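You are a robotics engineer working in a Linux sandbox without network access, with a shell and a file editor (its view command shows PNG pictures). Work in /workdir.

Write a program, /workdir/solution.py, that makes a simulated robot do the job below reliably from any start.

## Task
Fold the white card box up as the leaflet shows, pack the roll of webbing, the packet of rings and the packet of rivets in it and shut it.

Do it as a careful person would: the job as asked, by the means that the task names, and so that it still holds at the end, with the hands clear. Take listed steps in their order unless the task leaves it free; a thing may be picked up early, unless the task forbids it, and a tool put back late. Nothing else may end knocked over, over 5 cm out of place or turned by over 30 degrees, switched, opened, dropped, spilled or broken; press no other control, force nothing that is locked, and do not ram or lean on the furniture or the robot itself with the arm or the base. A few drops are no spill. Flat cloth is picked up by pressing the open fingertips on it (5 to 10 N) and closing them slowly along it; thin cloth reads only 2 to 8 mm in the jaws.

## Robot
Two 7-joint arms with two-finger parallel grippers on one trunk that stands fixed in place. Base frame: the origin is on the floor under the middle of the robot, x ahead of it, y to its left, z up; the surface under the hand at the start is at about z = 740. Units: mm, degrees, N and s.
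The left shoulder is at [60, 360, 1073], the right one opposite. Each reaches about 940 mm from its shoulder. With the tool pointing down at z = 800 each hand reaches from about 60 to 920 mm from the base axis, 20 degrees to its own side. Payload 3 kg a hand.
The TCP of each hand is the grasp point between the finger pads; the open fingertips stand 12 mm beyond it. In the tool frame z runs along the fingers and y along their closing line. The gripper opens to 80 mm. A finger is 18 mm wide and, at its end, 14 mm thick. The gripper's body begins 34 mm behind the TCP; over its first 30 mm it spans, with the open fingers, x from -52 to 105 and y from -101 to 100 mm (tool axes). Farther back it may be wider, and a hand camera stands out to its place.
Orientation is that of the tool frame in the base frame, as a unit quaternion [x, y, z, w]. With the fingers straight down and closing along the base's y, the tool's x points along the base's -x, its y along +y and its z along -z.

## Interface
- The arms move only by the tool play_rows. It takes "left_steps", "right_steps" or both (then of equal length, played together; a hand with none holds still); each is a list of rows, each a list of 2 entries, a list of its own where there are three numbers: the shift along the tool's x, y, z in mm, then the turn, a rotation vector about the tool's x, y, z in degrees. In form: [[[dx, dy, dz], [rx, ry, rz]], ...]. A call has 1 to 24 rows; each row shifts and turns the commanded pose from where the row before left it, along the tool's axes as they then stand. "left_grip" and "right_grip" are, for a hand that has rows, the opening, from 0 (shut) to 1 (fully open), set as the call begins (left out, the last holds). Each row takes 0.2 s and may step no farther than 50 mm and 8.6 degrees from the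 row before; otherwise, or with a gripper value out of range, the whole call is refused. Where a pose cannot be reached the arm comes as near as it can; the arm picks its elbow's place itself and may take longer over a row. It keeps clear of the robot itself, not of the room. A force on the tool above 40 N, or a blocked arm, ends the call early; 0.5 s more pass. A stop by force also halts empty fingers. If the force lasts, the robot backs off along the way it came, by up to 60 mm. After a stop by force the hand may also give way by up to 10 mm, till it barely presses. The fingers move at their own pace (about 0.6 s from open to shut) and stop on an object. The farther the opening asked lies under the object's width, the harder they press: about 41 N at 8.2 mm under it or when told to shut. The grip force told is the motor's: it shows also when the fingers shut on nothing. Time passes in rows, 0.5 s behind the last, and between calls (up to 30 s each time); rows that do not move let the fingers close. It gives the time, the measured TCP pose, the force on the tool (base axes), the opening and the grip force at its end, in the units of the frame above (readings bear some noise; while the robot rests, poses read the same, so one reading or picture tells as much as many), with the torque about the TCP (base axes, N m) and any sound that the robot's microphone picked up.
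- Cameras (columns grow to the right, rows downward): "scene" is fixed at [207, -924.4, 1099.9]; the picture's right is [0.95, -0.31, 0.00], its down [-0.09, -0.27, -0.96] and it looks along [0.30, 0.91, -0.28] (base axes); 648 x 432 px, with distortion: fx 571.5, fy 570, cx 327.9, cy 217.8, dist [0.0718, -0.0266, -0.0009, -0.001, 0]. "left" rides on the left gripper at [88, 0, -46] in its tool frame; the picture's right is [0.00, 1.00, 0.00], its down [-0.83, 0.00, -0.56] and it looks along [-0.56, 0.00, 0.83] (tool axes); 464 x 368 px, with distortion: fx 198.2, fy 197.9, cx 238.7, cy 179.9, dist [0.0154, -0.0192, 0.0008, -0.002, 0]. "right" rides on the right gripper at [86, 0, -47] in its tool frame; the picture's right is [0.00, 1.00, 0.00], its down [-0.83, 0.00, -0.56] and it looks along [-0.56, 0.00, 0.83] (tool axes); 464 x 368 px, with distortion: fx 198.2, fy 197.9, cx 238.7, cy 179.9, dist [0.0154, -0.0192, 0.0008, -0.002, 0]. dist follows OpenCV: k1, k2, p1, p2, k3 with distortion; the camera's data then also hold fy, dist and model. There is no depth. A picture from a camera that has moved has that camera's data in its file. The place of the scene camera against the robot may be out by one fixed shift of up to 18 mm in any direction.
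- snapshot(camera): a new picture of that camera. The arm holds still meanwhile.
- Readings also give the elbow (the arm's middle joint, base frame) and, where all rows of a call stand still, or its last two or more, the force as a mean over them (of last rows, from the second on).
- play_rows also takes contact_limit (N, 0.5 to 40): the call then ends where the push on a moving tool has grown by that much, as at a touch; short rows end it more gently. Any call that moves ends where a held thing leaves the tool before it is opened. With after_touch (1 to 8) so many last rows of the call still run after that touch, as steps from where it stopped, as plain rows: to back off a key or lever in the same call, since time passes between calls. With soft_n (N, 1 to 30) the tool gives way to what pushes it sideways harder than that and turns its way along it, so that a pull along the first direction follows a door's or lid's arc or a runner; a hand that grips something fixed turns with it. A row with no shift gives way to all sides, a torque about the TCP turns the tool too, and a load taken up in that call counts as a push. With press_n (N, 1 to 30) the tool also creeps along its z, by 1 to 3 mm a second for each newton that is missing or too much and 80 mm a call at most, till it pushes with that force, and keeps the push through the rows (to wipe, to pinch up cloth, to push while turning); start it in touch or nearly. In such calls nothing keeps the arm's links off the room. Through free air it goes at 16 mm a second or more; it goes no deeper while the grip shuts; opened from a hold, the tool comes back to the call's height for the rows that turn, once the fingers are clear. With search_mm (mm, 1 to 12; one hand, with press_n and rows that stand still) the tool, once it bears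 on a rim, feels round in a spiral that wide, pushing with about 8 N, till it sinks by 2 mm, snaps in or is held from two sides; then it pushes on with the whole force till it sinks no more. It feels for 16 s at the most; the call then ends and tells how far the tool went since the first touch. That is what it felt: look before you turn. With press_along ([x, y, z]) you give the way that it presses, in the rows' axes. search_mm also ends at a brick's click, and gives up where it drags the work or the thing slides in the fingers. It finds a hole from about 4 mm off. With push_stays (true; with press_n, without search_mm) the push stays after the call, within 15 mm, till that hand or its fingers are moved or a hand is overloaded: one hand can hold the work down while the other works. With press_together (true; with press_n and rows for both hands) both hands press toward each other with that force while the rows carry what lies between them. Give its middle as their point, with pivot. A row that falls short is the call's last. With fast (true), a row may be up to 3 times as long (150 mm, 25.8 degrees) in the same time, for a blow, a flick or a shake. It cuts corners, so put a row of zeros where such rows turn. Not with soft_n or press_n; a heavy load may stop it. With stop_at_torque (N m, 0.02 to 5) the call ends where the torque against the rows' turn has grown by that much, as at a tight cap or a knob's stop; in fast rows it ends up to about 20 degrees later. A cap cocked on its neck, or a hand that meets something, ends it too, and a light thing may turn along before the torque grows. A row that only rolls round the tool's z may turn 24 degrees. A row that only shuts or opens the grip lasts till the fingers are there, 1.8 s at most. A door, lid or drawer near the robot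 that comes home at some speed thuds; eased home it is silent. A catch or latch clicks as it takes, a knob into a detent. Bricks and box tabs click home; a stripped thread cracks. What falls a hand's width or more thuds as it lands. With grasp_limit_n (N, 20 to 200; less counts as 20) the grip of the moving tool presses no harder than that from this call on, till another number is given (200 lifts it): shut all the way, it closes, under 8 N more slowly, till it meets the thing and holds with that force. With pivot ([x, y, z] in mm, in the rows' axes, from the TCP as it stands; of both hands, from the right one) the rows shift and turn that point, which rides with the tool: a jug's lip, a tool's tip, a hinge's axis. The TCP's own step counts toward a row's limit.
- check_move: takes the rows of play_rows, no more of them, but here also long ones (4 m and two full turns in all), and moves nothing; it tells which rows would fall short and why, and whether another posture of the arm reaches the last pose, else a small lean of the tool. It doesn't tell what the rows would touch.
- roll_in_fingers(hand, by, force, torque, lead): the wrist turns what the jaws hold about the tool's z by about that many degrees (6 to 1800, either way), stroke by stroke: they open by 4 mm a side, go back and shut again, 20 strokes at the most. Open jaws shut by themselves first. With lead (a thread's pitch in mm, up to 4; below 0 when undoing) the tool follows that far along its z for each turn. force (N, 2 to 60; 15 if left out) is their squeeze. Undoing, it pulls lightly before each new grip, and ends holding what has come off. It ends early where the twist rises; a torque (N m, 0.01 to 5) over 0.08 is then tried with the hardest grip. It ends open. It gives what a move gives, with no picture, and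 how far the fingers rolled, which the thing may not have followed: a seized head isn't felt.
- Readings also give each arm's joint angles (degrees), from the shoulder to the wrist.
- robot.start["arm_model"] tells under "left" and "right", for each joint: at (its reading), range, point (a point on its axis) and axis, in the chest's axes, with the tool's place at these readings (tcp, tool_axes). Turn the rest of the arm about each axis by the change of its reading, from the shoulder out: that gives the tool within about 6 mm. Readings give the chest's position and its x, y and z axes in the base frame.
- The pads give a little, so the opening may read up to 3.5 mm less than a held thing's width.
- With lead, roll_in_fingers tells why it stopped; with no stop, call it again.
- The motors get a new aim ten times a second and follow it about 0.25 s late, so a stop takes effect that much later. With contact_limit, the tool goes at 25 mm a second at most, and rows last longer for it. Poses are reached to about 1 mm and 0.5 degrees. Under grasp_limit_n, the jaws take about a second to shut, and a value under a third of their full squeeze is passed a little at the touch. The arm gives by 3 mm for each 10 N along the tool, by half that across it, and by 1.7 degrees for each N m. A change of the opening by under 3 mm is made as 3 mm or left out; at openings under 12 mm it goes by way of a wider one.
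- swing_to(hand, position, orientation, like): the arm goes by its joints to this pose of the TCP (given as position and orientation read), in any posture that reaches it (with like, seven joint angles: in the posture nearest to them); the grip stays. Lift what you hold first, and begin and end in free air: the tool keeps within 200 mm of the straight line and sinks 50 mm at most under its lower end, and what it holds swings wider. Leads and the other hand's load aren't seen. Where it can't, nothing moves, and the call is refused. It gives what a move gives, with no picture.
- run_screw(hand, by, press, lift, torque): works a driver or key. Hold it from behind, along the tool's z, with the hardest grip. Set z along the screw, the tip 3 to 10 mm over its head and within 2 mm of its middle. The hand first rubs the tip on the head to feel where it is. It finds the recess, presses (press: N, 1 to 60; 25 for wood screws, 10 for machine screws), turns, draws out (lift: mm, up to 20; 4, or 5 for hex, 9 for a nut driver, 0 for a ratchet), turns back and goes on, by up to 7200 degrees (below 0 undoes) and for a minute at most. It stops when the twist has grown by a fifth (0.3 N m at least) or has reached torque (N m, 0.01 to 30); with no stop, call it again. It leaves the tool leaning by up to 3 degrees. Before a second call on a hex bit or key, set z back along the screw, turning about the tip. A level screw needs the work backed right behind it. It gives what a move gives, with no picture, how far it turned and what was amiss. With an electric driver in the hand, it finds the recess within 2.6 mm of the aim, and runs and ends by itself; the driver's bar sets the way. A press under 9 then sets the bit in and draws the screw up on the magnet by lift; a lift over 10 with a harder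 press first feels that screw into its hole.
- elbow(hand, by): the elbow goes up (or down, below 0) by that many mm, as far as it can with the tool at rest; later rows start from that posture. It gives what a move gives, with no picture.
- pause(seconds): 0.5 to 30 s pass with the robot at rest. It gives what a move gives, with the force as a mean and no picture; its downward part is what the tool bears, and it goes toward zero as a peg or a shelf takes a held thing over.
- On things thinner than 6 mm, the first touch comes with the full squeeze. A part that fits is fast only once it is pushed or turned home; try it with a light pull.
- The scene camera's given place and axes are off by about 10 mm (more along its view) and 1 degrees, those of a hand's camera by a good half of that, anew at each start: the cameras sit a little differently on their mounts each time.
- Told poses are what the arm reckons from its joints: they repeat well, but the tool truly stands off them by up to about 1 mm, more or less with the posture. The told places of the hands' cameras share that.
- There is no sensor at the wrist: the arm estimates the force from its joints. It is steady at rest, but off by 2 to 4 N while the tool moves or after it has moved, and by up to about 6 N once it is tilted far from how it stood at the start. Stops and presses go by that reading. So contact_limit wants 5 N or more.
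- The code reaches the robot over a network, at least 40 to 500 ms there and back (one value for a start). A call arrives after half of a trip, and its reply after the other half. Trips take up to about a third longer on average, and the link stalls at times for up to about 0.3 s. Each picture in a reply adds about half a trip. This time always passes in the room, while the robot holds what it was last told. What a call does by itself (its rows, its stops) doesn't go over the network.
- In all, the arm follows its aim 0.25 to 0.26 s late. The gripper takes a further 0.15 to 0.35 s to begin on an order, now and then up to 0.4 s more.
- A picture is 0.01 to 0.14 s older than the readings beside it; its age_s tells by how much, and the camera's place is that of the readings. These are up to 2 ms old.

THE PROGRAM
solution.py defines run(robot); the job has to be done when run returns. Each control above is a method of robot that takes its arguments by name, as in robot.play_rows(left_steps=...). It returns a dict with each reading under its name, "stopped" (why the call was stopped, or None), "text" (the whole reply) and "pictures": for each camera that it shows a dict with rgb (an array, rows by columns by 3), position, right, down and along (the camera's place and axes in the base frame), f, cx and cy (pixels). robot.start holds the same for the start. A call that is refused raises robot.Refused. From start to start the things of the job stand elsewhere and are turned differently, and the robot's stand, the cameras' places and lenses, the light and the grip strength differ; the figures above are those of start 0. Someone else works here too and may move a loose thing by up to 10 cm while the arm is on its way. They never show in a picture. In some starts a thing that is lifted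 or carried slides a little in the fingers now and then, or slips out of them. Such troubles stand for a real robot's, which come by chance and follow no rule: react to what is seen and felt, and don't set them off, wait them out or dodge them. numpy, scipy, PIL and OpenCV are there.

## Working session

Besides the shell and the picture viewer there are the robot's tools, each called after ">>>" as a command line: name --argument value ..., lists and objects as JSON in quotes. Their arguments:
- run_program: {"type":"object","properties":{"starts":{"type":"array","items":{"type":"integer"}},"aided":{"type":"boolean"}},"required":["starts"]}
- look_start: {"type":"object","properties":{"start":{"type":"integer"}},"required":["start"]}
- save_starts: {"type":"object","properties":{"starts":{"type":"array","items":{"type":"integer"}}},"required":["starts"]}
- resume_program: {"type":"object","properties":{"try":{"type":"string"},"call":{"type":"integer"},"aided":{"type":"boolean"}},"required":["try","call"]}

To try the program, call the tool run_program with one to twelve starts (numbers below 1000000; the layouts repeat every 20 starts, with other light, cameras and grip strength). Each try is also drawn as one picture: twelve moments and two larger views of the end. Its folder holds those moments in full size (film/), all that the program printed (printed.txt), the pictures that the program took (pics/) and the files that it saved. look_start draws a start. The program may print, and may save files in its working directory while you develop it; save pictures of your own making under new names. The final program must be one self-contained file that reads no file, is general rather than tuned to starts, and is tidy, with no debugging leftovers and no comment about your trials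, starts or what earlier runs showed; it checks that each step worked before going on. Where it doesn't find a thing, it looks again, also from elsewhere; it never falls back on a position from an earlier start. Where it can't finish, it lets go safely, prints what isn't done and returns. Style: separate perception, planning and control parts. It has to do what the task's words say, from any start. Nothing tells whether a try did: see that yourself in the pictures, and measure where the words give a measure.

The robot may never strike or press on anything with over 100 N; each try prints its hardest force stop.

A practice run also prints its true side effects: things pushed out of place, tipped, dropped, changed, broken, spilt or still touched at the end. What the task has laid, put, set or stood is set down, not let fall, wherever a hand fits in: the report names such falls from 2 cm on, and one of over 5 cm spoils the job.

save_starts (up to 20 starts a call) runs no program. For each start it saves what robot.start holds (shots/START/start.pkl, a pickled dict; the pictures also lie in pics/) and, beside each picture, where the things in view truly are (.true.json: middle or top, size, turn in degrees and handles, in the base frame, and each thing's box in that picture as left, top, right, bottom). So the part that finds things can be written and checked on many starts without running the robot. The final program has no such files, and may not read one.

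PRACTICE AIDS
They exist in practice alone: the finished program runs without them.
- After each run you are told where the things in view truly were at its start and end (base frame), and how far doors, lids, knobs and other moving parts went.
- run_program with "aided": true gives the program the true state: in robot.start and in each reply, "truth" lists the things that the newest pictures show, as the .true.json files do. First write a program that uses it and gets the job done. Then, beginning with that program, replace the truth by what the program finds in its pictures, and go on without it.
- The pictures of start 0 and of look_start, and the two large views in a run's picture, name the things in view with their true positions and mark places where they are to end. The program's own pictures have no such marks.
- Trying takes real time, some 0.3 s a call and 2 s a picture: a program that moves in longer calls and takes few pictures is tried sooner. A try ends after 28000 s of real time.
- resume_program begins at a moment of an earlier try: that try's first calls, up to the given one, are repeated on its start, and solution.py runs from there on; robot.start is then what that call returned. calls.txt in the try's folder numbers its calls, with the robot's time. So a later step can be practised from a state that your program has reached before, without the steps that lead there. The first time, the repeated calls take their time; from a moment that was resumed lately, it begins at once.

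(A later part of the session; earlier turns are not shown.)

```bash
cd /workdir && cat src/f_job.py; cat dev/build.sh dev/d1.py dev/d2.py
```

```text
# ======================================================================================
# The job
# ======================================================================================

class Job:
    def __init__(self, robot):
        self.rig = Rig(robot)
        self.box = None
        self.site = None
        self.workplace = None
        self.loose = {}
        self.packed = {}

    def persist(self, what, done, act, recover, tries=4):
        """Act, draw back and look, till the looks tell that it is done."""
        for _ in range(tries):
            if done():
                return
            try:
                act()
            except Trouble as trouble:
                print(f"{what}: {trouble}")
            recover()
        if not done():
            raise GiveUp(what)

    # ---- looking

    def survey_views(self, x):
        rig = self.rig
        goals = {hand: Frame().pose([x, 300 * outward(hand), 380], 180, (12, 0)) for hand in HANDS}
        rig.play({hand: [at_height(rig.aim[hand], max(rig.aim[hand][2], 300)), goals[hand]] for hand in HANDS},
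                 {hand: WIDE_OPEN for hand in HANDS})
        return [rig.look(hand) for hand in HANDS]

    def survey(self):
        """Find the blank, learn how the cameras sit from views all round it, and map the table."""
        rig = self.rig
        for hand in HANDS:
            rig.fix_aim(hand)
        views = []
        for x in (430, 630, 330, 530):
            views += self.survey_views(x)
            box = find_box(views) if len(views) > 2 else None
            if box:
                break
        else:
            raise GiveUp("finding the flat box")
        if abs(box.frame.yaw) > 90:
            rig.mirror_frame()
            for view in views:
                view.mirror()
            box = Box(Frame(box.frame.x, -box.frame.y, wrap(180 - box.frame.yaw)))

        middle = np.clip(box.frame.to_work([0, 70]), [400, -120], [600, 120])
        for hand in HANDS:
            rig.move(other(hand), [Frame().pose([450, -460 * outward(hand), 330], 180)])
            for turn in (90, 0) if hand == LEFT else (270, 360):
                ahead = np.array([cos(turn), sin(turn)]) * (0 if turn % 180 == 0 else 50)
                rig.move(hand, [view_pose(middle + ahead, turn, 290)])
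                views.append(rig.look(hand))
            rig.move(hand, [Frame().pose([450, 460 * outward(hand), 330], 180)])
        box, agreed = fit_box(views, box, mounts=list(rig.mounts.values()), reaches=(12, 7, 3, 2))
        if agreed < 0.6:
            raise Trouble("the pictures of the flat box disagree")
        self.box = box
        self.note_goods(views)
        self.site = Site(views, box, list(self.loose.values()))
        self.workplace = choose_workplace(self.site)

    def note_goods(self, views):
        for goods in GOODS:
            if goods not in self.packed:
                seen = [s for s in (find_goods(view, goods) for view in views) if s]
                if seen:
                    self.loose[goods] = min(seen, key=lambda s: s.misfit)

    def stand_back(self):
        for hand in sorted(HANDS, key=lambda hand: -self.rig.aim[hand][0]):
            self.rig.lift_off(hand)
            self.rig.travel(hand, rest_pose(hand, self.box.frame))

    def view_from_above(self, y):
        rig, frame = self.rig, self.box.frame
        place = frame.to_work([-10, y])
        hand = LEFT if place[1] > 0 else RIGHT
        self.stand_back()
        rig.travel(hand, view_pose(np.minimum(place, [620, 1e3]), 180 + frame.yaw, 250))
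        return rig.look(hand)

    def inspect(self, y=0.0, unknowns=()):
        view = self.view_from_above(y)
        self.box = track_box(view, self.box, unknowns)
        self.note_goods([view])
        return view

    def approach(self, hand, pose, gap):
        """Stop over a pose and make sure that nobody has moved the box meanwhile."""
        self.rig.travel(hand, at_height(pose, TRAVEL_HEIGHT), gap)
        seen, agreed = fit_box([self.rig.look(hand)], self.box, reaches=(6, 3))
        note('approach', round(agreed, 2), seen.frame.origin - self.box.frame.origin, round(seen.frame.yaw - self.box.frame.yaw, 1))
        if agreed < 0.3 or np.linalg.norm(seen.frame.origin - self.box.frame.origin) > 5:
            raise Trouble("the box has moved")

    def hold(self, hand, prop):
        self.approach(hand, prop.over(self.box.frame, 0), prop.gap)
        self.rig.bear_down(hand, prop, self.box.frame)

    # ---- loose things

    def pick(self, goods):
        """Look closely, take the thing across its width and make sure of it.  Gives the hand and the sighting."""
        rig = self.rig
        sighting = self.loose[goods]
        hand = hand_for(sighting.frame)
        rig.travel(other(hand), rest_pose(other(hand), self.box.frame))
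        for _ in range(3):
            obstacles = [s.corners() for g, s in self.loose.items() if g is not goods]
            turn, opening = plan_grasp(self.site, hand, sighting, obstacles)
            rig.travel(hand, Frame().pose(np.r_[sighting.frame.origin[:2], 105], turn), WIDE_OPEN)
            before, sighting = sighting, find_goods(rig.look(hand), goods)
            if sighting is None:
                del self.loose[goods]
                raise Trouble(f"the {goods.name} is no longer there")
            self.loose[goods] = sighting
            if np.linalg.norm(sighting.frame.origin - before.frame.origin) < 15:
                break
        if not sighting.goods.round:
            turn += wrap(sighting.frame.yaw - turn, 180)

        def pose(z):
            return Frame().pose(np.r_[sighting.frame.origin[:2], z], turn)

        rig.move(hand, [pose(sighting.goods.height + 12)], opening)
        if rig.touch(hand, [pose(GRASP_TIP_HEIGHT)], 12):
            raise Trouble(f"the fingers came down on something beside the {goods.name}")
        rig.grip(hand, 0, rows=6)
        if abs(rig.gap(hand) + 1 - sighting.goods.width) > 5:
            rig.grip(hand, opening)
            raise Trouble(f"the fingers missed the {goods.name}")
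        return hand, sighting

    def set_down(self, hand, goal, width):
        rig = self.rig
        rig.move(hand, [shifted(goal, [0, 0, 6])], mm=15)
        rig.touch(hand, [shifted(goal, [0, 0, -1.5])], 7)
        rig.grip(hand, width + 10)
        rig.lift_off(hand)

    def park(self, goods, ground):
        rig = self.rig
        hand, sighting = self.pick(goods)
        spot, free = choose_parking(self.site, sighting, ground, [s for g, s in self.loose.items() if g is not goods])
        goal = Frame().pose([spot.x, spot.y, GRASP_TIP_HEIGHT], rig.aim[hand][3])
        lift = [0, 0, 10 if free else 32]
        rig.move(hand, [shifted(rig.aim[hand], lift), shifted(goal, lift)], mm=25)
        self.set_down(hand, goal, sighting.goods.width)
        self.loose[goods] = replace(sighting, frame=spot)

    def clear_ground(self, frames):
        ground = needed_ground(frames, self.workplace)
        for goods in GOODS:
            self.persist(f"moving the {goods.name} aside",
                         lambda: goods not in self.loose or not in_the_way(self.site, self.loose[goods], ground),
                         lambda: self.park(goods, ground), self.stand_back)

    # ---- the blank

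    def drag(self, goal):
        """Draw the flat blank along under the fingertips; it lags behind them by about a fifth."""
        rig, start = self.rig, self.box.frame
        self.clear_ground(plan_drag(self.site, start, goal))
        hand = hand_for(start)
        self.hold(hand, DRAG_PROP)
        self.box = Box(goal)
        rig.move(hand, [shifted(DRAG_PROP.aim(hand, goal), 0.2 * (goal.origin - start.origin))], mm=4)

    def draw_in_blank(self):
        goal = choose_first_place(self.site, self.box.frame)
        note('first place', goal)
        self.persist("drawing the flat box within reach", lambda: np.linalg.norm(self.box.frame.origin - goal.origin) < 15,
                     lambda: self.drag(goal), lambda: self.inspect(60))
        self.clear_ground([self.box.frame])

    def slide(self):
        """Take the box by its near side wall and slide it to the workplace."""
        rig = self.rig
        frames = plan_drag(self.site, self.box.frame, self.workplace)
        self.clear_ground(frames)
        hand = hand_for(Frame(y=frames[0].y + frames[-1].y))
        grips = [wall_grip(hand, frame) for frame in frames]
        self.approach(hand, grips[0], 44)
        rig.travel(hand, grips[0])
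        try:
            rig.grip(hand, 0, rows=6, grasp_limit_n=20)
            if rig.gap(hand) < 1:
                raise Trouble("the fingers missed the side wall")
            self.box = replace(self.box, frame=self.workplace)
            rig.move(hand, [shifted(grip, [0, 0, 1.5]) for grip in grips] + grips[-1:], mm=8, degrees=2)
        finally:
            rig.grip(hand, 44, grasp_limit_n=200)

    def settle(self):
        def placed():
            frame = self.box.frame
            return np.linalg.norm(frame.origin - self.workplace.origin) < 15 and abs(frame.yaw - self.workplace.yaw) < 4

        self.persist("sliding the box into place", placed, self.slide, self.inspect)
        self.clear_ground([self.box.frame])

    # ---- folding

    def take_stand(self, crease, pose, gap):
        """One hand holds the card, the other comes to a pose; the hand nearer the robot goes down first."""
        if crease.hinge.x < 0:
            self.approach(crease.hand, pose, gap)
            self.rig.travel(crease.hand, pose)
            self.rig.bear_down(other(crease.hand), crease.holder, self.box.frame)
        else:
            self.hold(other(crease.hand), crease.holder)
            self.rig.travel(crease.hand, pose, gap)

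    def bite(self, crease):
        """Feel for the flat panel's top and edge, and lift it by that edge.  Gives its hinge as felt."""
        rig, hand, depth = self.rig, crease.hand, crease.depth
        hinge = self.box.frame.carry(crease.hinge)

        def pose(reach, z):
            return bite_pose(crease, hinge, reach, z)

        self.take_stand(crease, pose(depth - 18, 8), 0)
        rig.work(hand, [pose(depth - 18, 0.3)], mm=2)
        hinge = replace(hinge, z=rig.lowest_tip(hand) - CARD + 0.2)
        if abs(hinge.z) > 2.2:
            raise Trouble(f"the {crease.name} does not lie where it was seen")
        rig.move(hand, [pose(depth - 18, 7), pose(depth + 4, 7), pose(depth + 4, 2.4)], mm=10)
        z = 0.9
        for _ in range(4):
            rig.work(hand, [pose(depth + 3, z)], mm=0.5)
            clearance = rig.lowest_tip(hand) - hinge.z
            if clearance < 1.0:
                break
            z -= min(0.6, clearance - 0.7)
        rig.work(hand, [pose(depth - BITE, (z + 0.8) / 2)], mm=1.5)
        resisted = (rig.lag(hand) @ hinge.axes)[0]
        note(f'bite {crease.name} dz {hinge.z:.2f} z {z:.1f} clear {clearance:.1f} then {rig.lowest_tip(hand) - hinge.z:.1f} resisted {resisted:.1f}')
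        if not 1.5 < resisted < BITE + 3:
            raise Trouble(f"the fingers did not meet the edge of the {crease.name}")
        hinge = hinge.carry(Frame(resisted - BITE + BITE_GIVE))
        arc, away = plan_bite(crease, hinge)
        rig.work(hand, arc)
        left = rig.lag(hand) @ hinge.axes @ [cos(crease.bite_to), 0, sin(crease.bite_to)]
        note(f'   left {left:.1f}')
        rig.work(hand, away, mm=10)
        if left < 1.5:
            raise Trouble(f"the {crease.name} slipped off the finger")
        return hinge

    def stroke(self, crease, peak):
        rig, hand, angle = self.rig, crease.hand, self.box.angle(crease.name)
        hinge = self.bite(crease) if angle < 20 else self.box.frame.carry(crease.hinge)
        way_in, over, way_out = plan_stroke(crease, hinge, angle, peak)
        if angle >= 20:
            self.take_stand(crease, way_in[0], 0)
        rig.move(hand, way_in)
        rig.work(hand, over)
        peek('peak'); rig.robot.pause(seconds=20)
        rig.work(hand, way_out)

    def fold(self, crease):
        name, (least, most) = crease.name, crease.rest
        peaks = []

        def act():
            angle = self.box.angle(name)
            peaks.append(min(peaks[-1] + least + 2 - angle, 172) if peaks and angle > least - 15 else crease.peak)
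            self.stroke(crease, peaks[-1])

        ears = family([name])[1:]
        guesses = [{name: a, **{ear: min(0, 150 - 2 * a) for ear in ears}} for a in range(0, 104, 3)]
        self.persist(f"folding the {name}", lambda: self.box.angle(name) >= least, act,
                     lambda: self.inspect(np.clip(crease.hinge.y, 0, 230), [guesses]))

    def sweep_ears(self, end):
        rig, hand = self.rig, EAR_HAND[end]
        self.hold(other(hand), EAR_HOLDER[end])
        for sign in (FAR, NEAR):
            if self.box.angle(ear_name(sign, end)) < EAR_REST[0]:
                way_in, sweep = plan_ear(self.box.frame, sign, end, EAR_PEAK)
                rig.travel(hand, way_in[0], WIDE_OPEN)
                rig.move(hand, way_in[1:])
                rig.work(hand, sweep, mm=25)

    def fold_ears(self, end):
        names = [ear_name(sign, end) for sign in (FAR, NEAR)]
        unknowns = [[{crease.name: a} for a in range(66, 94, 3)] for crease in (FAR_SIDE, NEAR_SIDE)]
        unknowns += [[{name: a} for a in range(-32, 112, 4)] for name in names]
        self.persist("turning the ears in", lambda: min(map(self.box.angle, names)) >= EAR_REST[0],
                     lambda: self.sweep_ears(end), lambda: self.inspect(0, unknowns))

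    def latch(self, roll):
        """The palm presses the rim down, then the fingers pinch the tabs over their slots."""
        rig, depth = self.rig, 9.0
        rig.grip(RIGHT, 15, rows=3)
        rig.work(RIGHT, [roll.astride(0)], mm=4)
        for force in (29, 33, 35):
            rig.work(RIGHT, [roll.astride(depth)], 13, mm=2)
            while rig.load(RIGHT) < force and depth < 18 and rig.clicks < 2:
                depth += np.clip((force + 1 - rig.load(RIGHT)) / 2.8, 0.7, 3)
                rig.work(RIGHT, [roll.astride(depth)], mm=1)
            peek(f'pressed {depth:.1f} gap {rig.gap(RIGHT)} clicks {rig.clicks}')
            rig.work(RIGHT, [roll.astride(depth)] * 4, 7)
            peek(f'pinched gap {rig.gap(RIGHT)} clicks {rig.clicks}')
            if rig.clicks >= 2:
                break
        rig.work(RIGHT, [roll.astride(-2)], 13, mm=4)

    def roll_front(self):
        rig = self.rig
        rig.clicks = 0
        roll = FrontRoll(self.bite(INNER_WALL))
        raising = roll.raising()
        rig.move(RIGHT, raising[:1], roll.GAP)
        rig.move(RIGHT, raising[1:2])
        try:
            rig.work(RIGHT, raising[2:], mm=4)
            rig.work(RIGHT, roll.rolling(), mm=4)
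            peek('rolled')
            for pose, gap in roll.pinching():
                rig.work(RIGHT, [(rig.aim[RIGHT] + pose) / 2, pose, pose], gap)
                peek(f'gap {gap} {rig.gap(RIGHT)}')
            self.latch(roll)
        finally:
            rig.grip(RIGHT, WIDE_OPEN)

    def fold_front(self):
        names = ("front wall", "rim", "inner wall")
        guesses = [dict(zip(names, angles)) for angles in ((0, 0, 0), (0, 3, 22), (10, 8, 35), (30, 10, 50), (52, 37, 76), (90, 80, 100))]
        self.persist("locking the front wall", lambda: self.rig.clicks >= 2 and self.box.angle("front wall") > 80,
                     self.roll_front, lambda: self.inspect(-20, [guesses]), tries=1)
        self.box = self.box.bent({**guesses[-1], FAR_SIDE.name: 89, NEAR_SIDE.name: 89})
#!/bin/bash
# build.sh [driver.py [checkpoint.pkl]]
cd /workdir; cat src/[a-f]_*.py > solution.py
if [ -n "$1" ]; then cat dev/harness.py >> solution.py
 if [ -n "$2" ]; then python3 - "$2" >> solution.py <<'P'
import sys,pickle,zlib,base64,re
c=pickle.load(open(sys.argv[1],'rb')); c['n']=int(re.findall(r'c(\d+)\.pkl',sys.argv[1])[0])
print('STATE=',base64.b64encode(zlib.compress(pickle.dumps(c))))
P
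 fi
 cat dev/$1 >> solution.py
else cat src/g_*.py >> solution.py; fi
python3 -m py_compile solution.py
def run(robot):
    j=begin(robot)
    try:
        j.survey(); checkpoint(j); f=j.box.frame
        note('found',np.array([f.x,f.y,f.yaw]),j.workplace)
        j.draw_in_blank()
        j.fold(NEAR_SIDE.swapped() if j.box.frame.yaw>0 else NEAR_SIDE)
        j.settle(); j.fold(FAR_SIDE)
        for e in (FRONT,BACK): j.fold_ears(e)
        j.fold_front()
        for c in [FLAP]+WINGS: j.fold(c)
    except (GiveUp,Trouble) as e: say('END',type(e).__name__,e)
def run(robot):
    j=begin(robot); rig=j.rig
    w=rig.work
    def work(h,way,gap=None,**k):
        if len(way)>5 and h==RIGHT:
            for i in range(0,len(way),4 if len(way)>12 else 1): w(h,way[i:i+(4 if len(way)>12 else 1)],gap,**k); peek(f'{i}')
        else: w(h,way,gap,**k)
    rig.work=work
    try:
        j.fold_front()
    except (GiveUp,Trouble) as e: say('END',type(e).__name__,e)
```

```bash
cd /workdir && cat src/c_percept.py
```

```text
# ======================================================================================
# Perception
# ======================================================================================

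USUAL_WOOD = np.array([0.23, -0.33, 4.7])
CARD_HUE = np.array([-0.2, 0.3])


class View:
    """A hand camera's picture, freed of lens distortion, with the camera placed in the work frame.

    `mount` holds the camera's shift (mm) and turn (degrees) against its told place, in its own
    axes, and how far bright things bloom in its pictures (pixels).
    """

    def __init__(self, picture, hand_pose, gap, mirror, mount):
        flip = np.array([1.0, mirror, 1.0])
        self.told_place = (np.asarray(picture["position"]) - [0, 0, TABLE_Z]) * flip
        self.told_axes = np.array([picture[k] for k in ("right", "down", "along")]).T * flip[:, None]
        self.mount = mount
        self.focus = np.array([picture["f"], picture.get("fy", picture["f"])])
        self.centre = np.array([picture["cx"], picture["cy"]])
        lens = np.array([[self.focus[0], 0, self.centre[0]], [0, self.focus[1], self.centre[1]], [0, 0, 1]])
        self.shape = picture["rgb"].shape[:2]
        maps = cv2.initUndistortRectifyMap(lens, np.asarray(picture.get("dist", np.zeros(5)), float), None, lens,
                                           self.shape[::-1], cv2.CV_32FC1)
        self.rgb = cv2.remap(picture["rgb"].astype(np.float32), *maps, cv2.INTER_CUBIC).clip(0, 255)
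        inside = cv2.remap(np.ones(self.shape, np.uint8), *maps, cv2.INTER_NEAREST)
        inside = cv2.erode(inside, np.ones((7, 7), np.uint8), borderValue=0)
        self.usable = (inside > 0) & ~self._own_hand(hand_pose, gap)
        self._colours()

    def _own_hand(self, pose, gap):
        half = gap / 2
        pieces = [[(x, s * y, z) for x in (-10, 10) for y, z in ((half - 2, 13), (half + 15, 13), (half - 2, -34), (half + 29, -34))]
                  for s in (-1, 1)]
        pieces.append([(x, y, -34) for x in (-30, 33) for y in (-100, 100)])
        mask = np.zeros(self.shape, np.uint8)
        for piece in pieces:
            pixels = self.project(pose[:3] + np.array(piece) @ attitude(pose).T)
            cv2.fillConvexPoly(mask, cv2.convexHull(pixels.round().astype(np.int32)), 1)
        return cv2.dilate(mask, np.ones((31, 31), np.uint8)) > 0

    def _colours(self):
        """Hue and brightness against the table's wood, which takes out the camera's colour cast."""
        red, green, blue = np.log(cv2.GaussianBlur(self.rgb, (0, 0), 0.7) + 4).transpose(2, 0, 1)
        colour = np.dstack([red - green, blue - green, green])
        woody = self.usable & (abs(colour[..., 0] - 0.25) < 0.15) & (abs(colour[..., 1] + 0.38) < 0.17) & (green > 3.8)
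        colour -= np.median(colour[woody], axis=0) if woody.sum() > 1000 else USUAL_WOOD
        self.hue, self.light = colour[..., :2], colour[..., 2]
        toward_card = self.hue @ CARD_HUE / (CARD_HUE @ CARD_HUE)
        off_line = np.linalg.norm(self.hue - toward_card.clip(0, 1.3)[..., None] * CARD_HUE, axis=2)
        self.card = toward_card.clip(0, 1) * (off_line < 0.15) * (self.light > -0.45)
        self.wood = (np.linalg.norm(self.hue / [0.09, 0.14], axis=2) < 1) & (self.light > -0.9)

    def mirror(self):
        self.told_place = self.told_place * [1, -1, 1]
        self.told_axes = self.told_axes * [[1], [-1], [1]]

    def camera(self, mount=None):
        mount = self.mount if mount is None else mount
        return self.told_place + self.told_axes @ mount[:3], self.told_axes @ rotation(mount[3:6])

    def project(self, points, mount=None):
        place, axes = self.camera(mount)
        local = (np.asarray(points, float) - place) @ axes
        return local[..., :2] / np.maximum(local[..., 2:], 5.0) * self.focus + self.centre

    def rays(self, pixels):
        return np.c_[(np.asarray(pixels, float) - self.centre) / self.focus, np.ones(len(pixels))] @ self.camera()[1].T

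    def on_plane(self, pixels, z):
        place, rays = self.camera()[0], self.rays(pixels)
        return place + rays * ((z - place[2]) / np.minimum(rays[:, 2], -0.05))[:, None]

    def cover(self, slabs):
        """Which pixels the given convex slabs hide."""
        mask = np.zeros(self.shape, np.uint8)
        for corners in slabs:
            pixels = self.project(corners.reshape(-1, 3)).clip(-2e4, 2e4)
            cv2.fillConvexPoly(mask, cv2.convexHull((pixels * 16).round().astype(np.int32)), 1, shift=4)
        return mask


def sample(image, pixels, order=1):
    return ndimage.map_coordinates(image, [pixels[..., 1], pixels[..., 0]], order=order,
                                   output=np.float32 if order else None)


def edge_points(outline, spacing=5.0):
    """Points along the edges of a panel's two faces, and the edges' directions there."""
    points, tangents = [], []
    corners = np.array(outline, float)
    for a, b in zip(corners, np.roll(corners, -1, axis=0)):
        length = np.linalg.norm(b - a)
        for along in np.arange(3.0, length - 2.0, spacing):
            for z in (0.0, CARD):
                points.append([*(a + (b - a) * along / length), z])
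                tangents.append([*(b - a) / length, 0.0])
    return np.array(points), np.array(tangents)


EDGES = {name: edge_points(panel.outline) for name, panel in PANELS.items()}
EDGE_PANEL = np.concatenate([[name] * len(points) for name, (points, _) in EDGES.items()])


def bounding_planes(name):
    """The outward normals and offsets of a flat panel's surfaces, and which are white: cut edges are brown."""
    corners = np.array(PANELS[name].outline, float)
    middles = (corners + np.roll(corners, -1, axis=0)) / 2
    normals = np.array([unit(side[::-1] * [1, -1]) for side in middles - corners])
    normals *= np.sign(((middles - corners.mean(axis=0)) * normals).sum(axis=1))[:, None]
    creased = [any(cv2.pointPolygonTest(np.float32(panel.outline), tuple(middle), True) > -0.3
                   for neighbour, panel in PANELS.items() if neighbour != name and "tab" not in neighbour) for middle in middles]
    return (np.vstack([np.c_[normals, np.zeros(len(normals))], [0, 0, -1], [0, 0, 1]]),
            np.r_[(middles * normals).sum(axis=1), 0, CARD], np.array(creased + [True, True]))


PLANES = {name: bounding_planes(name) for name in PANELS}


def shows_white(view, box, pixels):
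    """Whether the rays through these pixels meet a white surface of the box first."""
    place, rays, placed = view.camera()[0], view.rays(pixels), box.placements()
    nearest, white = np.full(len(rays), np.inf), np.zeros(len(rays), bool)
    for name, (normals, offsets, colours) in PLANES.items():
        turn, shift = placed[name]
        normals = normals @ turn.T
        slope = normals @ rays.T + 1e-12
        reach = (offsets + normals @ (shift - place))[:, None] / slope
        entries = np.where(slope < 0, reach, -np.inf)
        entry = entries.max(axis=0)
        hit = (entry < np.where(slope > 0, reach, np.inf).min(axis=0)) & (entry < nearest)
        nearest[hit], white[hit] = entry[hit], colours[entries[:, hit].argmax(axis=0)]
    return white


def placed_edges(box):
    placed = box.placements()
    points = np.vstack([EDGES[name][0] @ placed[name][0].T + placed[name][1] for name in PANELS])
    tangents = np.vstack([EDGES[name][1] @ placed[name][0].T for name in PANELS])
    return points, tangents


@dataclass
class Matches:
    """Points of the box's outline in a view, and where the picture has that outline."""
    view: View
    index: np.ndarray
    normals: np.ndarray
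    found: np.ndarray
    expected: int

    def errors(self, points, mount):
        return ((self.view.project(points[self.index], mount) - self.found) * self.normals).sum(axis=1) + mount[6]


def match_outline(view, box, reach, panels=PANELS):
    """Look, within `reach` pixels, for the places where the white of these panels should end."""
    index = np.flatnonzero(np.isin(EDGE_PANEL, list(panels)))
    points, tangents = (values[index] for values in placed_edges(box))
    pixels = view.project(points)
    along = view.project(points + tangents) - pixels
    size = np.linalg.norm(along, axis=1)
    normals = along[:, ::-1] * [1, -1] / np.maximum(size, 1e-6)[:, None]
    white = np.array([shows_white(view, box, pixels + distance * normals) for distance in (-2.2, -1.2, -0.3, 0.3, 1.2, 2.2)])
    backward = white[3]
    normals[backward] *= -1
    white[:, backward] = white[::-1, backward]
    keep = white[:3].all(axis=0) & ~white[3:5].any(axis=0) & (size > 0.15)
    for distance in (-reach, reach):
        keep &= sample(view.usable, pixels + distance * normals, 0)
    index, pixels, normals = index[keep], pixels[keep], normals[keep]

    steps = np.arange(-reach - 1.0, reach + 1.01, 0.5)
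    profile = sample(view.rgb[..., 2], pixels[:, None] + steps[:, None] * normals[:, None])
    drop = profile[:, :-3] - profile[:, 3:]
    best = drop[:, 1:-1].argmax(axis=1) + 1
    rows = np.arange(len(index))
    before, peak, after = (drop[rows, best + k] for k in (-1, 0, 1))
    offset = steps[best] + 0.75 + 0.25 * (after - before) / np.maximum(2 * peak - before - after, 1e-3)
    good = (peak > 0.14 * profile[rows, best]) & (peak >= before) & (peak >= after)
    good &= sample(view.card, pixels + (offset - 2.5)[:, None] * normals) > 0.4
    found = pixels + offset[:, None] * normals
    return Matches(view, index[good], normals[good], found[good], len(index))


def fit_box(views, box, creases=(), panels=PANELS, mounts=(), reaches=(6, 3, 2)):
    """Fit the box's place, the named creases and the given camera mounts to its outline.

    The mounts are changed in place.  Gives the box and the share of its outline that agrees.
    """
    def unpack(values):
        fitted = Box(Frame(*values[:3]), {**box.angles, **dict(zip(creases, values[3:]))})
        return fitted, {id(m): v for m, v in zip(mounts, values[3 + len(creases):].reshape(-1, 7))}

    def errors(values):
        fitted, trial = unpack(values)
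        points = placed_edges(fitted)[0]
        return np.concatenate([m.errors(points, trial.get(id(m.view.mount), m.view.mount)) for m in matches])

    values = np.r_[box.frame.x, box.frame.y, box.frame.yaw, [box.angle(c) for c in creases], np.ravel(mounts)]
    prior = np.r_[values[:3 + len(creases)], np.zeros(7 * len(mounts))]
    spread = np.r_[20, 20, 10, [10] * len(creases), [6, 6, 6, 0.6, 0.6, 0.6, 0.3] * len(mounts)]
    for reach in reaches:
        matches = [match_outline(view, unpack(values)[0], reach, panels) for view in views]
        if sum(len(m.index) for m in matches) < 20:
            return box, 0.0

        def cost(trial, scale=reach / 4):
            error = errors(trial)
            return np.r_[np.sign(error) * scale * np.sqrt(np.log1p((error / scale) ** 2)), (trial - prior) / spread]

        values = least_squares(cost, values, x_scale=spread, max_nfev=12).x
        for mount in mounts:
            mount[:] = unpack(values)[1][id(mount)]
    return unpack(values)[0], float((abs(errors(values)) < 1.0).sum() / sum(m.expected for m in matches))


class TableMap:
    """The table from above in square cells: where card, bare wood and other things were seen."""
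    CELL = 4.0
    LOW, HIGH = np.array([60.0, -800.0]), np.array([1160.0, 800.0])

    def __init__(self, views):
        xs, ys = (np.arange(a, b, self.CELL) for a, b in zip(self.LOW, self.HIGH))
        self.points = np.stack(np.meshgrid(xs, ys, [0.0], indexing="ij"), axis=-1)[:, :, 0]
        seen, card = np.zeros((2, len(xs), len(ys)), np.float32)
        self.wood = np.zeros(seen.shape, bool)
        for view in views:
            pixels = view.project(self.points)
            usable = sample(view.usable, pixels, 0)
            seen += usable
            card += usable * sample(view.card, pixels)
            self.wood |= usable & sample(view.wood, pixels, 0)
        self.seen = seen > 0
        self.card = card / np.maximum(seen, 1)

    def cells(self, points):
        """Columns and rows, as OpenCV counts them, of points on the table."""
        return ((np.asarray(points)[..., :2] - self.LOW) / self.CELL)[..., ::-1]

    def footprint(self, bodies):
        mask = np.zeros(self.wood.shape, np.uint8)
        for corners in bodies:
            cells = self.cells(np.reshape(corners, (-1, np.shape(corners)[-1])))
            cv2.fillConvexPoly(mask, cv2.convexHull((cells * 16).round().astype(np.int32)), 1, shift=4)
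        return mask > 0


def find_box(views, angles=None, yaws=range(0, 360, 4)):
    """Search the whole table for the box; its place is then good to about a centimetre."""
    table = TableMap(views)
    half = 90
    evidence = np.pad((table.card - 0.5) * table.seen, half).astype(np.float32)
    best = (-np.inf, None)
    for yaw in yaws:
        shape = np.zeros((2 * half + 1, 2 * half + 1), np.uint8)
        for corners in Box(Frame(0, 0, yaw), angles or {}).slabs().values():
            cells = corners.reshape(-1, 3)[:, 1::-1] / table.CELL + half
            cv2.fillConvexPoly(shape, cv2.convexHull(cells.round().astype(np.int32)), 1)
        rim = cv2.dilate(shape, np.ones((9, 9), np.uint8)) - shape
        score = cv2.matchTemplate(evidence, (shape / shape.sum() - rim / rim.sum()).astype(np.float32), cv2.TM_CCORR)
        cell = np.unravel_index(score.argmax(), score.shape)
        best = max(best, (score[cell], Frame(*table.points[cell][:2], wrap(yaw))), key=lambda pair: pair[0])
    return Box(best[1], angles or {}) if best[0] > 0.5 else None


def family(names):
    """The named panels and all that hang on them."""
    found = list(names)
    for name, panel in PANELS.items():
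        if panel.parent in found and name not in found:
            found.append(name)
    return found


def best_guess(view, box, guesses):
    """The box with that set of crease angles which best explains both the white area and the cut edges."""
    evidence = (view.card - 0.5) * view.usable

    def score(bent):
        edges = match_outline(view, bent, 2, family(guesses[0]))
        return (evidence * view.cover(bent.slabs().values())).sum() + 3 * len(edges.index) - edges.expected

    return max((box.bent(guess) for guess in guesses), key=score)


def track_box(view, box, unknowns):
    """Follow the box from where it was last known.  Each unknown is a list of guesses at some creases' angles."""
    changed = list({name: None for guesses in unknowns for name in guesses[0]})
    steady = [name for name in PANELS if name not in family(changed)]
    fitted, agreed = fit_box([view], box, panels=steady, reaches=(10, 5, 3))
    if agreed < 0.5:
        found = find_box([view], box.angles, box.frame.yaw + np.arange(-48, 49, 4))
        if found:
            fitted, agreed = fit_box([view], found, panels=steady, reaches=(14, 8, 5, 3))
    if agreed < 0.5:
        raise Trouble("the box is not to be seen")
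    for guesses in unknowns:
        fitted = best_guess(view, fitted, guesses)
    return fit_box([view], fitted, creases=changed, reaches=(4, 2))[0]


@dataclass(frozen=True)
class Sighting:
    """One of the goods as it lies: `goods` has the size it shows that way up."""
    goods: Goods
    frame: Frame
    misfit: float

    def corners(self):
        return self.frame.to_work(self.goods.corners())


def ways_up(goods):
    on_edge = replace(goods, width=goods.height, height=goods.width, round=False)
    return (goods, on_edge) if goods.round else (goods, on_edge, replace(on_edge, length=goods.width, height=goods.length))


def coloured_patches(view, goods):
    """Whole patches of the thing's colour, each together with the white label on it."""
    hue = np.array(goods.hue)
    strength = view.hue @ hue / (hue @ hue)
    off_hue = np.linalg.norm(view.hue - strength[..., None] * hue, axis=2)
    greenish = hue[0] < 0
    colour = (strength > (0.55 if greenish else 0.3)) & (off_hue < 0.3) & (view.light > (-1.0 if greenish else -1.8))
    mask = colour.copy()
    if not goods.round:
        _, labels, stats, _ = cv2.connectedComponentsWithStats((view.card > 0.45).astype(np.uint8), connectivity=4)
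        label_size = 1.4 * goods.length * view.focus[0] / (view.camera()[0][2] - goods.height)
        mask |= (stats[:, 2:4].max(axis=1) < label_size)[labels]
    mask = cv2.morphologyEx((mask & view.usable).astype(np.uint8), cv2.MORPH_CLOSE, np.ones((5, 5), np.uint8))
    border = cv2.dilate((~view.usable).astype(np.uint8), np.ones((3, 3), np.uint8)) > 0
    count, labels, stats, _ = cv2.connectedComponentsWithStats(mask)
    for label in np.flatnonzero((stats[:, 4] > 60) & (stats[:, 4] < 25000)):
        patch = labels == label
        if (patch & border).sum() <= 3 and colour[patch].mean() > 0.06:
            yield patch


def find_goods(view, goods, floor=0.0):
    """The patch of the thing's colour that has its shape, or None."""
    directions = np.array([(cos(a), sin(a)) for a in range(0, 360, 10)])
    best = None
    for patch in coloured_patches(view, goods):
        hull = cv2.convexHull(np.argwhere(patch)[:, ::-1].astype(np.float32))[:, 0]
        outline = view.on_plane(hull, floor + goods.height)[:, :2]
        if not 0.6 * goods.length < np.linalg.norm(np.ptp(outline, axis=0)) < 3 * goods.length:
            continue
        reach = (hull @ directions.T).max(axis=0)
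        scale = np.linalg.norm(view.camera()[0] - np.r_[outline.mean(axis=0), floor]) / view.focus[0]
        for rank, shape in enumerate(ways_up(goods)):
            def errors(values):
                corners = Frame(*values[:3]).to_work(shape.corners()) + [0, 0, floor]
                return np.r_[(view.project(corners) @ directions.T).max(axis=0) + values[3] - reach, values[3]]

            for yaw in (0,) if shape.round else (0, 60, 120):
                fit = least_squares(errors, [*outline.mean(axis=0), yaw, 0], loss="soft_l1", max_nfev=20)
                misfit = np.sqrt(np.mean(fit.fun ** 2)) * scale + (0.8 if rank else 0.0)
                if misfit < 1.5 + scale and (best is None or misfit < best.misfit):
                    best = Sighting(shape, Frame(*fit.x[:3]), misfit)
    return best
```

```bash
cd /workdir && cat dev/harness.py dev/pt.py dev/vw.py; cat dev/e10.py; cat runs/060_start4/log.txt; ls runs/060_start4 runs/038_start0
```

```text
# ---- development harness
import pickle, time
np.set_printoptions(precision=1, suppress=True, linewidth=200)
AB={'ls':'side','rs':'side','lfe':'front ear','rfe':'front ear','lbe':'back ear','rbe':'back ear','llw':'wing','rlw':'wing','fw':'front wall','wt':'rim','iw':'inner wall','bw':'back wall','l':'lid','lf':'flap'}
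class Spy:
    def __init__(s,robot): s.r=robot; s.start=robot.start; s.Refused=robot.Refused; s.n=0; s.T={}; s.fresh={}; s.pic=None; s.note(robot.start); s.log=open('log.txt','w'); s.old={}
    def note(s,rep):
        t=rep.get('truth')
        if t:
            s.fresh={x['name']:x for x in (t.get('things',t) if isinstance(t,dict) else t)}; s.T.update(s.fresh)
    def __getattr__(s,k):
        def call(**a):
            rep=getattr(s.r,k)(**a); s.n+=1; s.note(rep)
            if k=='snapshot': s.pic=rep['pictures'][a['camera']]
            if rep.get('stopped') and 'contact_limit' not in a or 'short by' in rep['text']:
                import traceback; st=[f.name for f in traceback.extract_stack() if f.name not in('call','_call','play','move','<lambda>','persist','<module>','run','run_path','_run_code','_run_module_code','_run_module_as_main')]
                m=re.search(r'.*short by.*',rep['text']); say(f'[{s.n}] STOP',st[-3:],str(rep['stopped'] or m.group())[:140])
            return rep
        return call
def say(*a):
    print(*a)
def note(*a):
    print(f'[{SPY.n}]',*a,file=SPY.log,flush=True)
def truth_angles(m):
    out={}
    for n,t in SPY.fresh.items():
        if n.startswith('white card box ') and 'now' in t:
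            ab=''.join(w[0] for w in n[15:].split()); name=AB[ab]
            if name in('side','front ear','back ear','wing'): name=part((1 if ab[0]=='r' else -1)*m,name)
            out[name]=t['now']
    return out
def truth_frame(m):
    t=SPY.fresh.get('white card box')
    return t and Frame(t['centre'][0],t['centre'][1]*m,wrap(t['yaw']*m,180))
def short(d): return ' '.join(''.join(w[0] for w in k.split())+('' if k not in('flap',) else 'p')+f'={v:.0f}' for k,v in d.items())
def peek(tag=''):
    SPY.snapshot(camera='scene'); a={k:round(v) for k,v in truth_angles(JOB.rig.mirror).items()}; f=truth_frame(JOB.rig.mirror)
    note('  peek',tag,short({k:v for k,v in a.items() if SPY.old.get(k,0)!=v}),f and f'box {f.x:.0f} {f.y:.0f} {f.yaw:.0f}',*[f'{h[0]} lag{JOB.rig.lag(h)} F{np.array(JOB.rig.reading(h,"wrist_force"))}' for h in HANDS if JOB.rig.aim[h][2]<100]); SPY.old.update(a)
_look=Rig.look
def look(s,hand):
    v=_look(s,hand); a=s.arm(hand)
    pickle.dump(dict(pic=SPY.pic,pose=s.measured(hand),gap=s.gap(hand),mirror=s.mirror,arm=a,mount=s.mounts[a].copy(),truth=SPY.fresh,angles=truth_angles(s.mirror),
                     box=JOB.box and (JOB.box.frame.x,JOB.box.frame.y,JOB.box.frame.yaw,JOB.box.angles)),open(f'v{SPY.n:03d}.pkl','wb'))
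    return v
Rig.look=look
_inspect=Job.inspect
def inspect(s,*a,**k):
    v=_inspect(s,*a,**k); f=s.box.frame; t=truth_frame(s.rig.mirror); A=truth_angles(s.rig.mirror); SPY.old.update({k:round(v) for k,v in A.items()})
    note(f'inspect t={s.rig.reply["time"]:.0f} box {f.x:.1f} {f.y:.1f} {f.yaw:.1f}',t and f'err {f.x-t.x:.1f} {f.y-t.y:.1f} {f.yaw-t.yaw:.1f}','| est',short(s.box.angles),'| true',short({k:v for k,v in A.items() if abs(v)>1.5}))
    checkpoint(s); return v
Job.inspect=inspect
def checkpoint(s):
    pickle.dump(dict(mirror=s.rig.mirror,mounts=s.rig.mounts,aim=s.rig.aim,box=(s.box.frame.x,s.box.frame.y,s.box.frame.yaw,s.box.angles),
        loose={GOODS.index(g):(v.frame.x,v.frame.y,v.frame.yaw) for g,v in s.loose.items()},packed={GOODS.index(g):(v.frame.x,v.frame.y,v.frame.yaw) for g,v in s.packed.items()},
        site=s.site and (s.site._room.clip(-120,250).astype(np.float16),s.site._support.clip(-120,250).astype(np.float16))),open(f'c{SPY.n:03d}.pkl','wb'))
def begin(robot):
    global SPY,JOB
    SPY=Spy(robot); JOB=j=Job(SPY)
    if 'STATE' in globals():
        import base64,zlib; c=pickle.loads(zlib.decompress(base64.b64decode(STATE))); SPY.n=c['n']
        j.rig.mirror=c['mirror']; j.rig.mounts=c['mounts']; j.rig.aim=c['aim']; j.rig.inexact=set(); j.box=Box(Frame(*c['box'][:3]),c['box'][3])
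        j.loose={GOODS[i]:Sighting(GOODS[i],Frame(*v),1) for i,v in c['loose'].items()}; j.packed={GOODS[i]:Sighting(GOODS[i],Frame(*v),1) for i,v in c['packed'].items()}
        j.site=Site.__new__(Site); j.site.map=TableMap([]); j.site._room,j.site._support=[x.astype(float) for x in c['site']]; j.workplace=choose_workplace(j.site)
        if 'left_position' not in robot.start: j.rig.reply=robot.pause(seconds=.5); SPY.n+=1
    return j
import pickle,sys,time,json,numpy as np
np.set_printoptions(precision=2,suppress=True,linewidth=200)
def load(*names):
    ns={'__name__':'sol'}; import types; m=types.ModuleType('sol'); sys.modules['sol']=m
    exec(compile(''.join(open(f'/workdir/src/{n}.py').read() for n in names),'sol','exec'),m.__dict__); return m
S=load('a_base','b_model','c_percept')
from scipy.spatial.transform import Rotation as Rot
def pose_of(rep,k,m=1):
    M=np.diag([1.,m,1]); p=M@np.array(rep[k+'_position'],float)-[0,0,740]; R=M@Rot.from_quat(rep[k+'_orientation']).as_matrix()@M
    u=-R[:,2]; t=np.hypot(*u[:2]); l=u[:2]/max(t,1e-9)*np.degrees(np.arctan2(t,u[2]))
    x=S.rotation([-l[1],l[0],0]).T@R[:,0]; return np.r_[p,S.bearing(x),l]
def view(f,mounts,m=1):
    p,t,rep=pickle.load(open(f,'rb'))
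    if 'left_position' not in rep:
        n=f.split('/')[-1][:-4]; k='left' if n[0]=='l' or n[1]=='L' else 'right'
        R=np.array([p['right'],p['down'],p['along']]).T@np.array([[0,1,0],[-.828,0,-.561],[-.561,0,.828]])
        rep={k+'_position':p['position']-R@[86,0,-46],k+'_orientation':Rot.from_matrix(R).as_quat(),k+'_finger_gap':80 if n in('l1','r1','cL0','cF0') else 0}
    else: k=min(('left','right'),key=lambda k:np.linalg.norm(np.array(rep[k+'_position'])-p['position']))
    v=S.View(p,pose_of(rep,k,m),rep[k+'_finger_gap'],m,mounts[k]); v.truth={x['name']:x for x in (t.get('things',t) if isinstance(t,dict) else t or [])}; return v
def draw(v,box=None,sc=2,reach=3):
    import cv2
    im=v.rgb.copy(); im[~v.usable]*=.5; im=cv2.resize(im.astype(np.uint8),None,fx=sc,fy=sc,interpolation=cv2.INTER_CUBIC)
    if box:
        for c in box.slabs().values(): cv2.polylines(im,[(((v.project(c[1])+.5)*sc-.5)*16).astype(np.int32)],True,(0,120,255),1,cv2.LINE_AA,4)
        for p in S.match_outline(v,box,reach).found: cv2.circle(im,tuple(((p+.5)*sc-.5).round().astype(int)),1,(255,0,0),-1)
    return im
def save(ims,cols,name='a'):
    from PIL import Image
    h,w=ims[0].shape[:2]; G=np.zeros((h*((len(ims)+cols-1)//cols),w*cols,3),np.uint8)
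    for k,i in enumerate(ims): G[k//cols*h:k//cols*h+i.shape[0],k%cols*w:k%cols*w+i.shape[1]]=i
    Image.fromarray(G).save(f'/workdir/view/{name}.png')
def vload(f):
    d=pickle.load(open(f,'rb')); v=S.View(d['pic'],d['pose'],d['gap'],d['mirror'],d['mount']); v.d=d
    v.box=d['box'] and S.Box(S.Frame(*d['box'][:3]),d['box'][3]); v.true=d['angles']; return v
import sys,pickle,numpy as np
from PIL import Image
# usage: vw.py out scale cols file[:x0,y0,x1,y1] ...
out,sc,cols=sys.argv[1],float(sys.argv[2]),int(sys.argv[3]); ims=[]
for a in sys.argv[4:]:
    f,*c=a.split(':')
    im=Image.fromarray(pickle.load(open(f,'rb'))[0]['rgb']) if f.endswith('.pkl') else Image.open(f).convert('RGB')
    if c: im=im.crop(tuple(map(int,c[0].split(','))))
    ims.append(im.resize((int(im.width*sc),int(im.height*sc)),Image.LANCZOS))
W=max(i.width for i in ims);H=max(i.height for i in ims)
G=Image.new('RGB',(W*cols,H*((len(ims)+cols-1)//cols)))
for k,i in enumerate(ims): G.paste(i,(k%cols*W,k//cols*H))
G.save('/workdir/view/'+out+'.png')
def lidpt(b,l,s,off):
    "point s along the lid from its hinge and off outside of its middle plane"
    d=lambda a:np.array([cos(a),sin(a)])
    return np.array([86,1.4])+51*d(b)+s*d(b+l)+off*d(b+l-90)
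def lid(g):
    g.snap(); B=g.box()
    hold(g,B,'F',(0,-88.4),270,lean=(0,-35),gap=76,pt=[5,0,12],top=50.5,depth=5.5)
    G=lambda b,l,h=17: B.pose(np.r_[0,lidpt(b,l,163-h*sin(8),-h*cos(8))],180,(0,-8-(b+l)*.85))
    travel(g,'L',G(0,0,60),30); g.move('L',[G(0,0)],mm=10); g.move('L',[G(0,0)]*5,0,grasp_limit_n=20,tag='grip'); g.see()
    g.move('L',[G(a,0) for a in np.arange(3,70,3)],tag='arc'); g.see()
    g.move('L',[G(a,0) for a in np.arange(66,29,-4)]); g.move('L',[G(30,0)]*4,30); g.move('L',[G(30,0,70)],mm=12); g.see('rest')
    P=lambda yz,l: B.pose([0,yz[0],yz[1]],90,(0,l),[-9,0,12])
    E=lambda b,l,s=164.4,lean=30: P(lidpt(b,l,s,0)-22*np.array([sin(lean),cos(lean)]),lean)
    g.move('L',[up(P((330,0),0),170),E(17,0,195),E(17,0,175)],0); g.move('L',[E(20,0,160)],mm=4); g.see()
    for b,l in((32,12),(40,22)):
        g.move('L',[E(b,l,163)],mm=8); g.see((b,l))
    for b,l,s,ln in((50,32,140,30),(55,38,100,30),(72,38,90,20),(88,38,90,10),(91,50,92,10),(91,62,96,10),(88,70,100,10),(88,74,100,10),(88,77,100,10),(88,80,100,10),(89,85,100,10),(90,90,100,10),(90,92,100,10)):
        q=B.pose(np.r_[0,lidpt(b,l,s,1.4)],90,(0,ln),[-9 if b+l<180-ln else 9,0,12]) if b+l<180-ln else B.pose(np.r_[0,lidpt(b,l,s-18,1.4)],90,(0,ln),[9,0,12])
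        g.move('L',[q],mm=6,tag='shut' if l>69 else ''); g.see((b,l))
        if l==50:
            c=g.cmd['F']; p=B.local(c[:3]+att(c[3],c[4:])@[5,0,12]); g.move('F',[B.pose(p,270,(0,-a),[5,0,12]) for a in np.arange(33,19,-2)],tag='roll'); g.cmd['L']=g.meas('L')
        if l==80: release(g,'F',to=B.pose([0,-200,150],270))
    g.move('L',[by(g.cmd['L'],[0,0,70])],mm=5,tag='off'); g.see('free','s')
    release(g,'L',to=B.pose([0,250,200],90)); release(g,'F',to=B.pose([0,-200,200],270)); g.see('end','e')
def run(robot):
    g=Rig(robot); lid(g)
[135] approach 0.93 [-1.2  0.7  0. ] -0.0
[142] bite inner wall dz -0.04 z 0.9 clear 0.3 then 0.6 resisted 3.0
[144]   peek 0 iw=3 r=4 fbe=86 nbe=84 fw=2 ffe=86 nfe=84 fs=88 ns=84 box 428 -101 -11 l lag[2.4 1.6 7.2] F[-0.4 -6.9 14.8] r lag[-1.5 -3.9  0.2] F[-0.4 12.6  0.2]
[146]   peek 4 iw=8 r=8 fw=3 box 428 -101 -11 l lag[2.5 2.  7.2] F[-0.4 -7.6 15.2] r lag[-1.4 -4.2  0.3] F[-0.4 12.6  1.6]
[148]   peek 8 iw=16 r=17 fw=0 box 428 -100 -11 l lag[2.5 2.  7.2] F[-0.3 -7.7 15. ] r lag[-1.3 -4.4  0.5] F[-0.5 11.8  4.4]
[150]   peek 12 iw=28 r=18 box 428 -100 -11 l lag[2.5 2.  7.2] F[-0.1 -7.5 14.9] r lag[-1.4 -3.6  2.3] F[-1.1 10.8  8.4]
[152]   peek 16 iw=42 r=17 box 428 -100 -11 l lag[2.5 2.  7.2] F[-0.1 -7.4 15. ] r lag[-1.1 -2.9  2.8] F[-2.1  9.5 10.1]
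[154]   peek 20 iw=51 r=16 box 428 -100 -11 l lag[2.5 2.  7.2] F[ 0.  -7.4 14.9] r lag[-0.7 -2.1  3.3] F[-2.3  8.4 10.3]
[154]    left 3.9
[159]   peek 0 iw=24 r=6 box 428 -101 -11 l lag[2.4 1.1 7.2] F[-0.1 -5.2 14.8] r lag[-1.   0.6 -0.2] F[0.4 2.5 1.3]
[161]   peek 1 r=7 box 428 -101 -11 l lag[2.4 1.1 7.2] F[-0.2 -5.1 14.8] r lag[-0.4  1.3 -0.4] F[-1.1  0.7  0.1]
[163]   peek 2 iw=27 r=8 fw=2 box 428 -101 -11 l lag[2.2 0.9 7.2] F[-0.1 -4.7 14.6] r lag[-0.7  0.5 -0.2] F[-0.9  2.4  0.5]
[165]   peek 3 iw=36 r=11 fw=5 box 428 -102 -11 l lag[2.1 0.8 7.2] F[-0.2 -4.5 14.4] r lag[-0.9  0.8 -0. ] F[1.  2.8 0.8]
[167]   peek 4 bw=2 iw=43 r=15 fw=9 box 428 -102 -11 l lag[2.1 0.6 7.2] F[-0.8 -4.7 15.8] r lag[-0.8  0.9 -0.2] F[-0.9  2.6  0.9]
[169]   peek 5 bw=3 iw=54 r=19 fw=14 box 428 -102 -11 l lag[2.1 0.5 7.2] F[-0.1 -3.9 14.5] r lag[-1.1  0.2 -0.7] F[-1.   3.4  0.7]
[171]   peek 0 iw=62 r=20 fw=32 box 428 -102 -11 l lag[2.1 0.5 7.2] F[ 0.  -3.8 14.4] r lag[-0.7  0.6  0.4] F[-2.1  3.9  1.2]
[173]   peek 1 bw=0 iw=54 r=17 fw=56 box 428 -102 -11 l lag[2.1 0.5 7.2] F[-0.1 -3.6 14.5] r lag[-0.7  0.1  0.3] F[1.3 0.8 1.9]
[175]   peek 2 r=19 iw=60 fw=67 nfe=85 ffe=87 ns=83 box 428 -102 -11 l lag[2.1 0.4 7.2] F[-0.3 -3.7 15. ] r lag[-0.4  0.5  1.3] F[1.3 1.8 3.5]
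[177]   peek 3 r=20 iw=71 fw=74 ffe=88 nfe=87 box 428 -102 -11 l lag[2.1 0.4 7.2] F[ 0.  -3.6 14.6] r lag[-0.5  0.8  1.7] F[0.9 2.2 5.5]
[179]   peek 4 iw=80 fw=79 ffe=89 nfe=88 box 428 -102 -11 l lag[2.1 0.4 7.2] F[-0.1 -3.6 14.6] r lag[-0.3  1.2  1.9] F[0.8 2.1 5.6]
[181]   peek 5 iw=91 fw=83 box 428 -102 -11 l lag[2.1 0.4 7.2] F[ 0.  -3.5 14.6] r lag[-0.5  0.9  2. ] F[0.  2.  6.6]
[183]   peek 6 iw=103 fw=88 nfe=89 ns=84 box 428 -102 -11 l lag[2.1 0.4 7.2] F[-0.1 -3.3 14.6] r lag[-0.5  0.9  2.4] F[-0.4  0.9  8.3]
[184]   peek rolled  box 428 -102 -11 l lag[2.1 0.4 7.2] F[-0.1 -3.3 14.6] r lag[-0.5  0.9  2.4] F[-0.4  0.9  8.3]
[186]   peek gap 46 46.0 r=17 iw=108 box 428 -103 -11 l lag[ 2.  -0.4  7.1] F[ 0.  -1.9 14.9] r lag[-0.2  0.9  1.4] F[1.5 0.7 6. ]
[190]   peek gap 36 36.2 r=16 iw=114 ffe=90 ns=85 box 427 -105 -11 l lag[ 1.6 -1.2  7.2] F[-3.2 -0.7 15.1] r lag[-0.4  0.4  0.4] F[-1.2 -2.1  6.6]
[192]   peek gap 27 27.2 iw=118 fw=89 nfe=90 box 427 -105 -11 l lag[ 1.7 -1.5  7.2] F[-3.3  0.7 14.6] r lag[0.3 0.6 0. ] F[ 1.9 -1.8  3.8]
[194]   peek gap 21 23.0 iw=122 fw=90 box 427 -105 -11 l lag[ 1.7 -1.5  7.2] F[-3.2  0.3 14.7] r lag[-0.7 -2.1  2. ] F[-1.   3.3  9.6]
[196]   peek gap 16 17.2 r=26 iw=126 ns=86 box 427 -105 -11 l lag[ 1.8 -1.2  7.2] F[-2.9 -0.7 14.6] r lag[-0.2 -2.   4.1] F[-2.   4.2 15.9]
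[198]   peek gap 11 13.8 r=37 ns=87 box 427 -105 -11 l lag[ 1.8 -1.1  7.2] F[-2.8 -0.6 14.5] r lag[ 0.2 -1.1  4.2] F[-2.6  0.4 15.7]
[200]   peek gap 5 9.8 r=50 iw=124 ns=88 box 427 -105 -11 l lag[ 1.9 -1.1  7.3] F[-2.5 -0.6 14.4] r lag[ 0.3 -1.7  6.1] F[-3.7  3.2 21.9]
[206]   peek pressed 10.4 gap 14.5 clicks 0 iw=111 r=62 box 427 -105 -11 l lag[ 1.9 -1.2  7.3] F[-1.8  0.1 13.1] r lag[ 2.5 -0.5  8.9] F[ 0.  -0.9 29.9]
[208]   peek pinched gap 9.0 clicks 0 iw=110 r=70 box 427 -105 -11 l lag[ 1.9 -1.   7.3] F[-2.  -0.6 13.9] r lag[ 2.  -2.8  8.5] F[ 0.5  3.5 29.6]
[211]   peek pressed 13.4 gap 13.0 clicks 0 iw=106 box 427 -105 -11 l lag[ 2.  -1.   7.3] F[-1.6 -0.5 13.7] r lag[ 3.3 -1.5 11.2] F[ 1.1  1.7 35.6]
[213]   peek pinched gap 10.8 clicks 0 iw=108 box 427 -105 -11 l lag[ 2.  -1.   7.3] F[-1.7 -0.8 13.8] r lag[ 3.2 -1.9 11.2] F[ 0.8  2.5 34.9]
[230] inspect t=533 box 430.3 -106.6 -10.7 err 1.3 -1.6 0.3 | est ns=83 nfe=83 nbe=85 fs=88 ffe=84 fbe=87 fw=52 r=37 iw=74 | true iw=73 fs=88 ffe=86 r=40 fbe=86 fw=52 nfe=84 ns=84 nbe=84
runs/038_start0:
c.pkl
calls.txt
film
film.png
pics
printed.txt
solution.py

runs/060_start4:
c230.pkl
calls.txt
film
film.png
log.txt
pics
printed.txt
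solution.py
v135.pkl
v230.pkl
```

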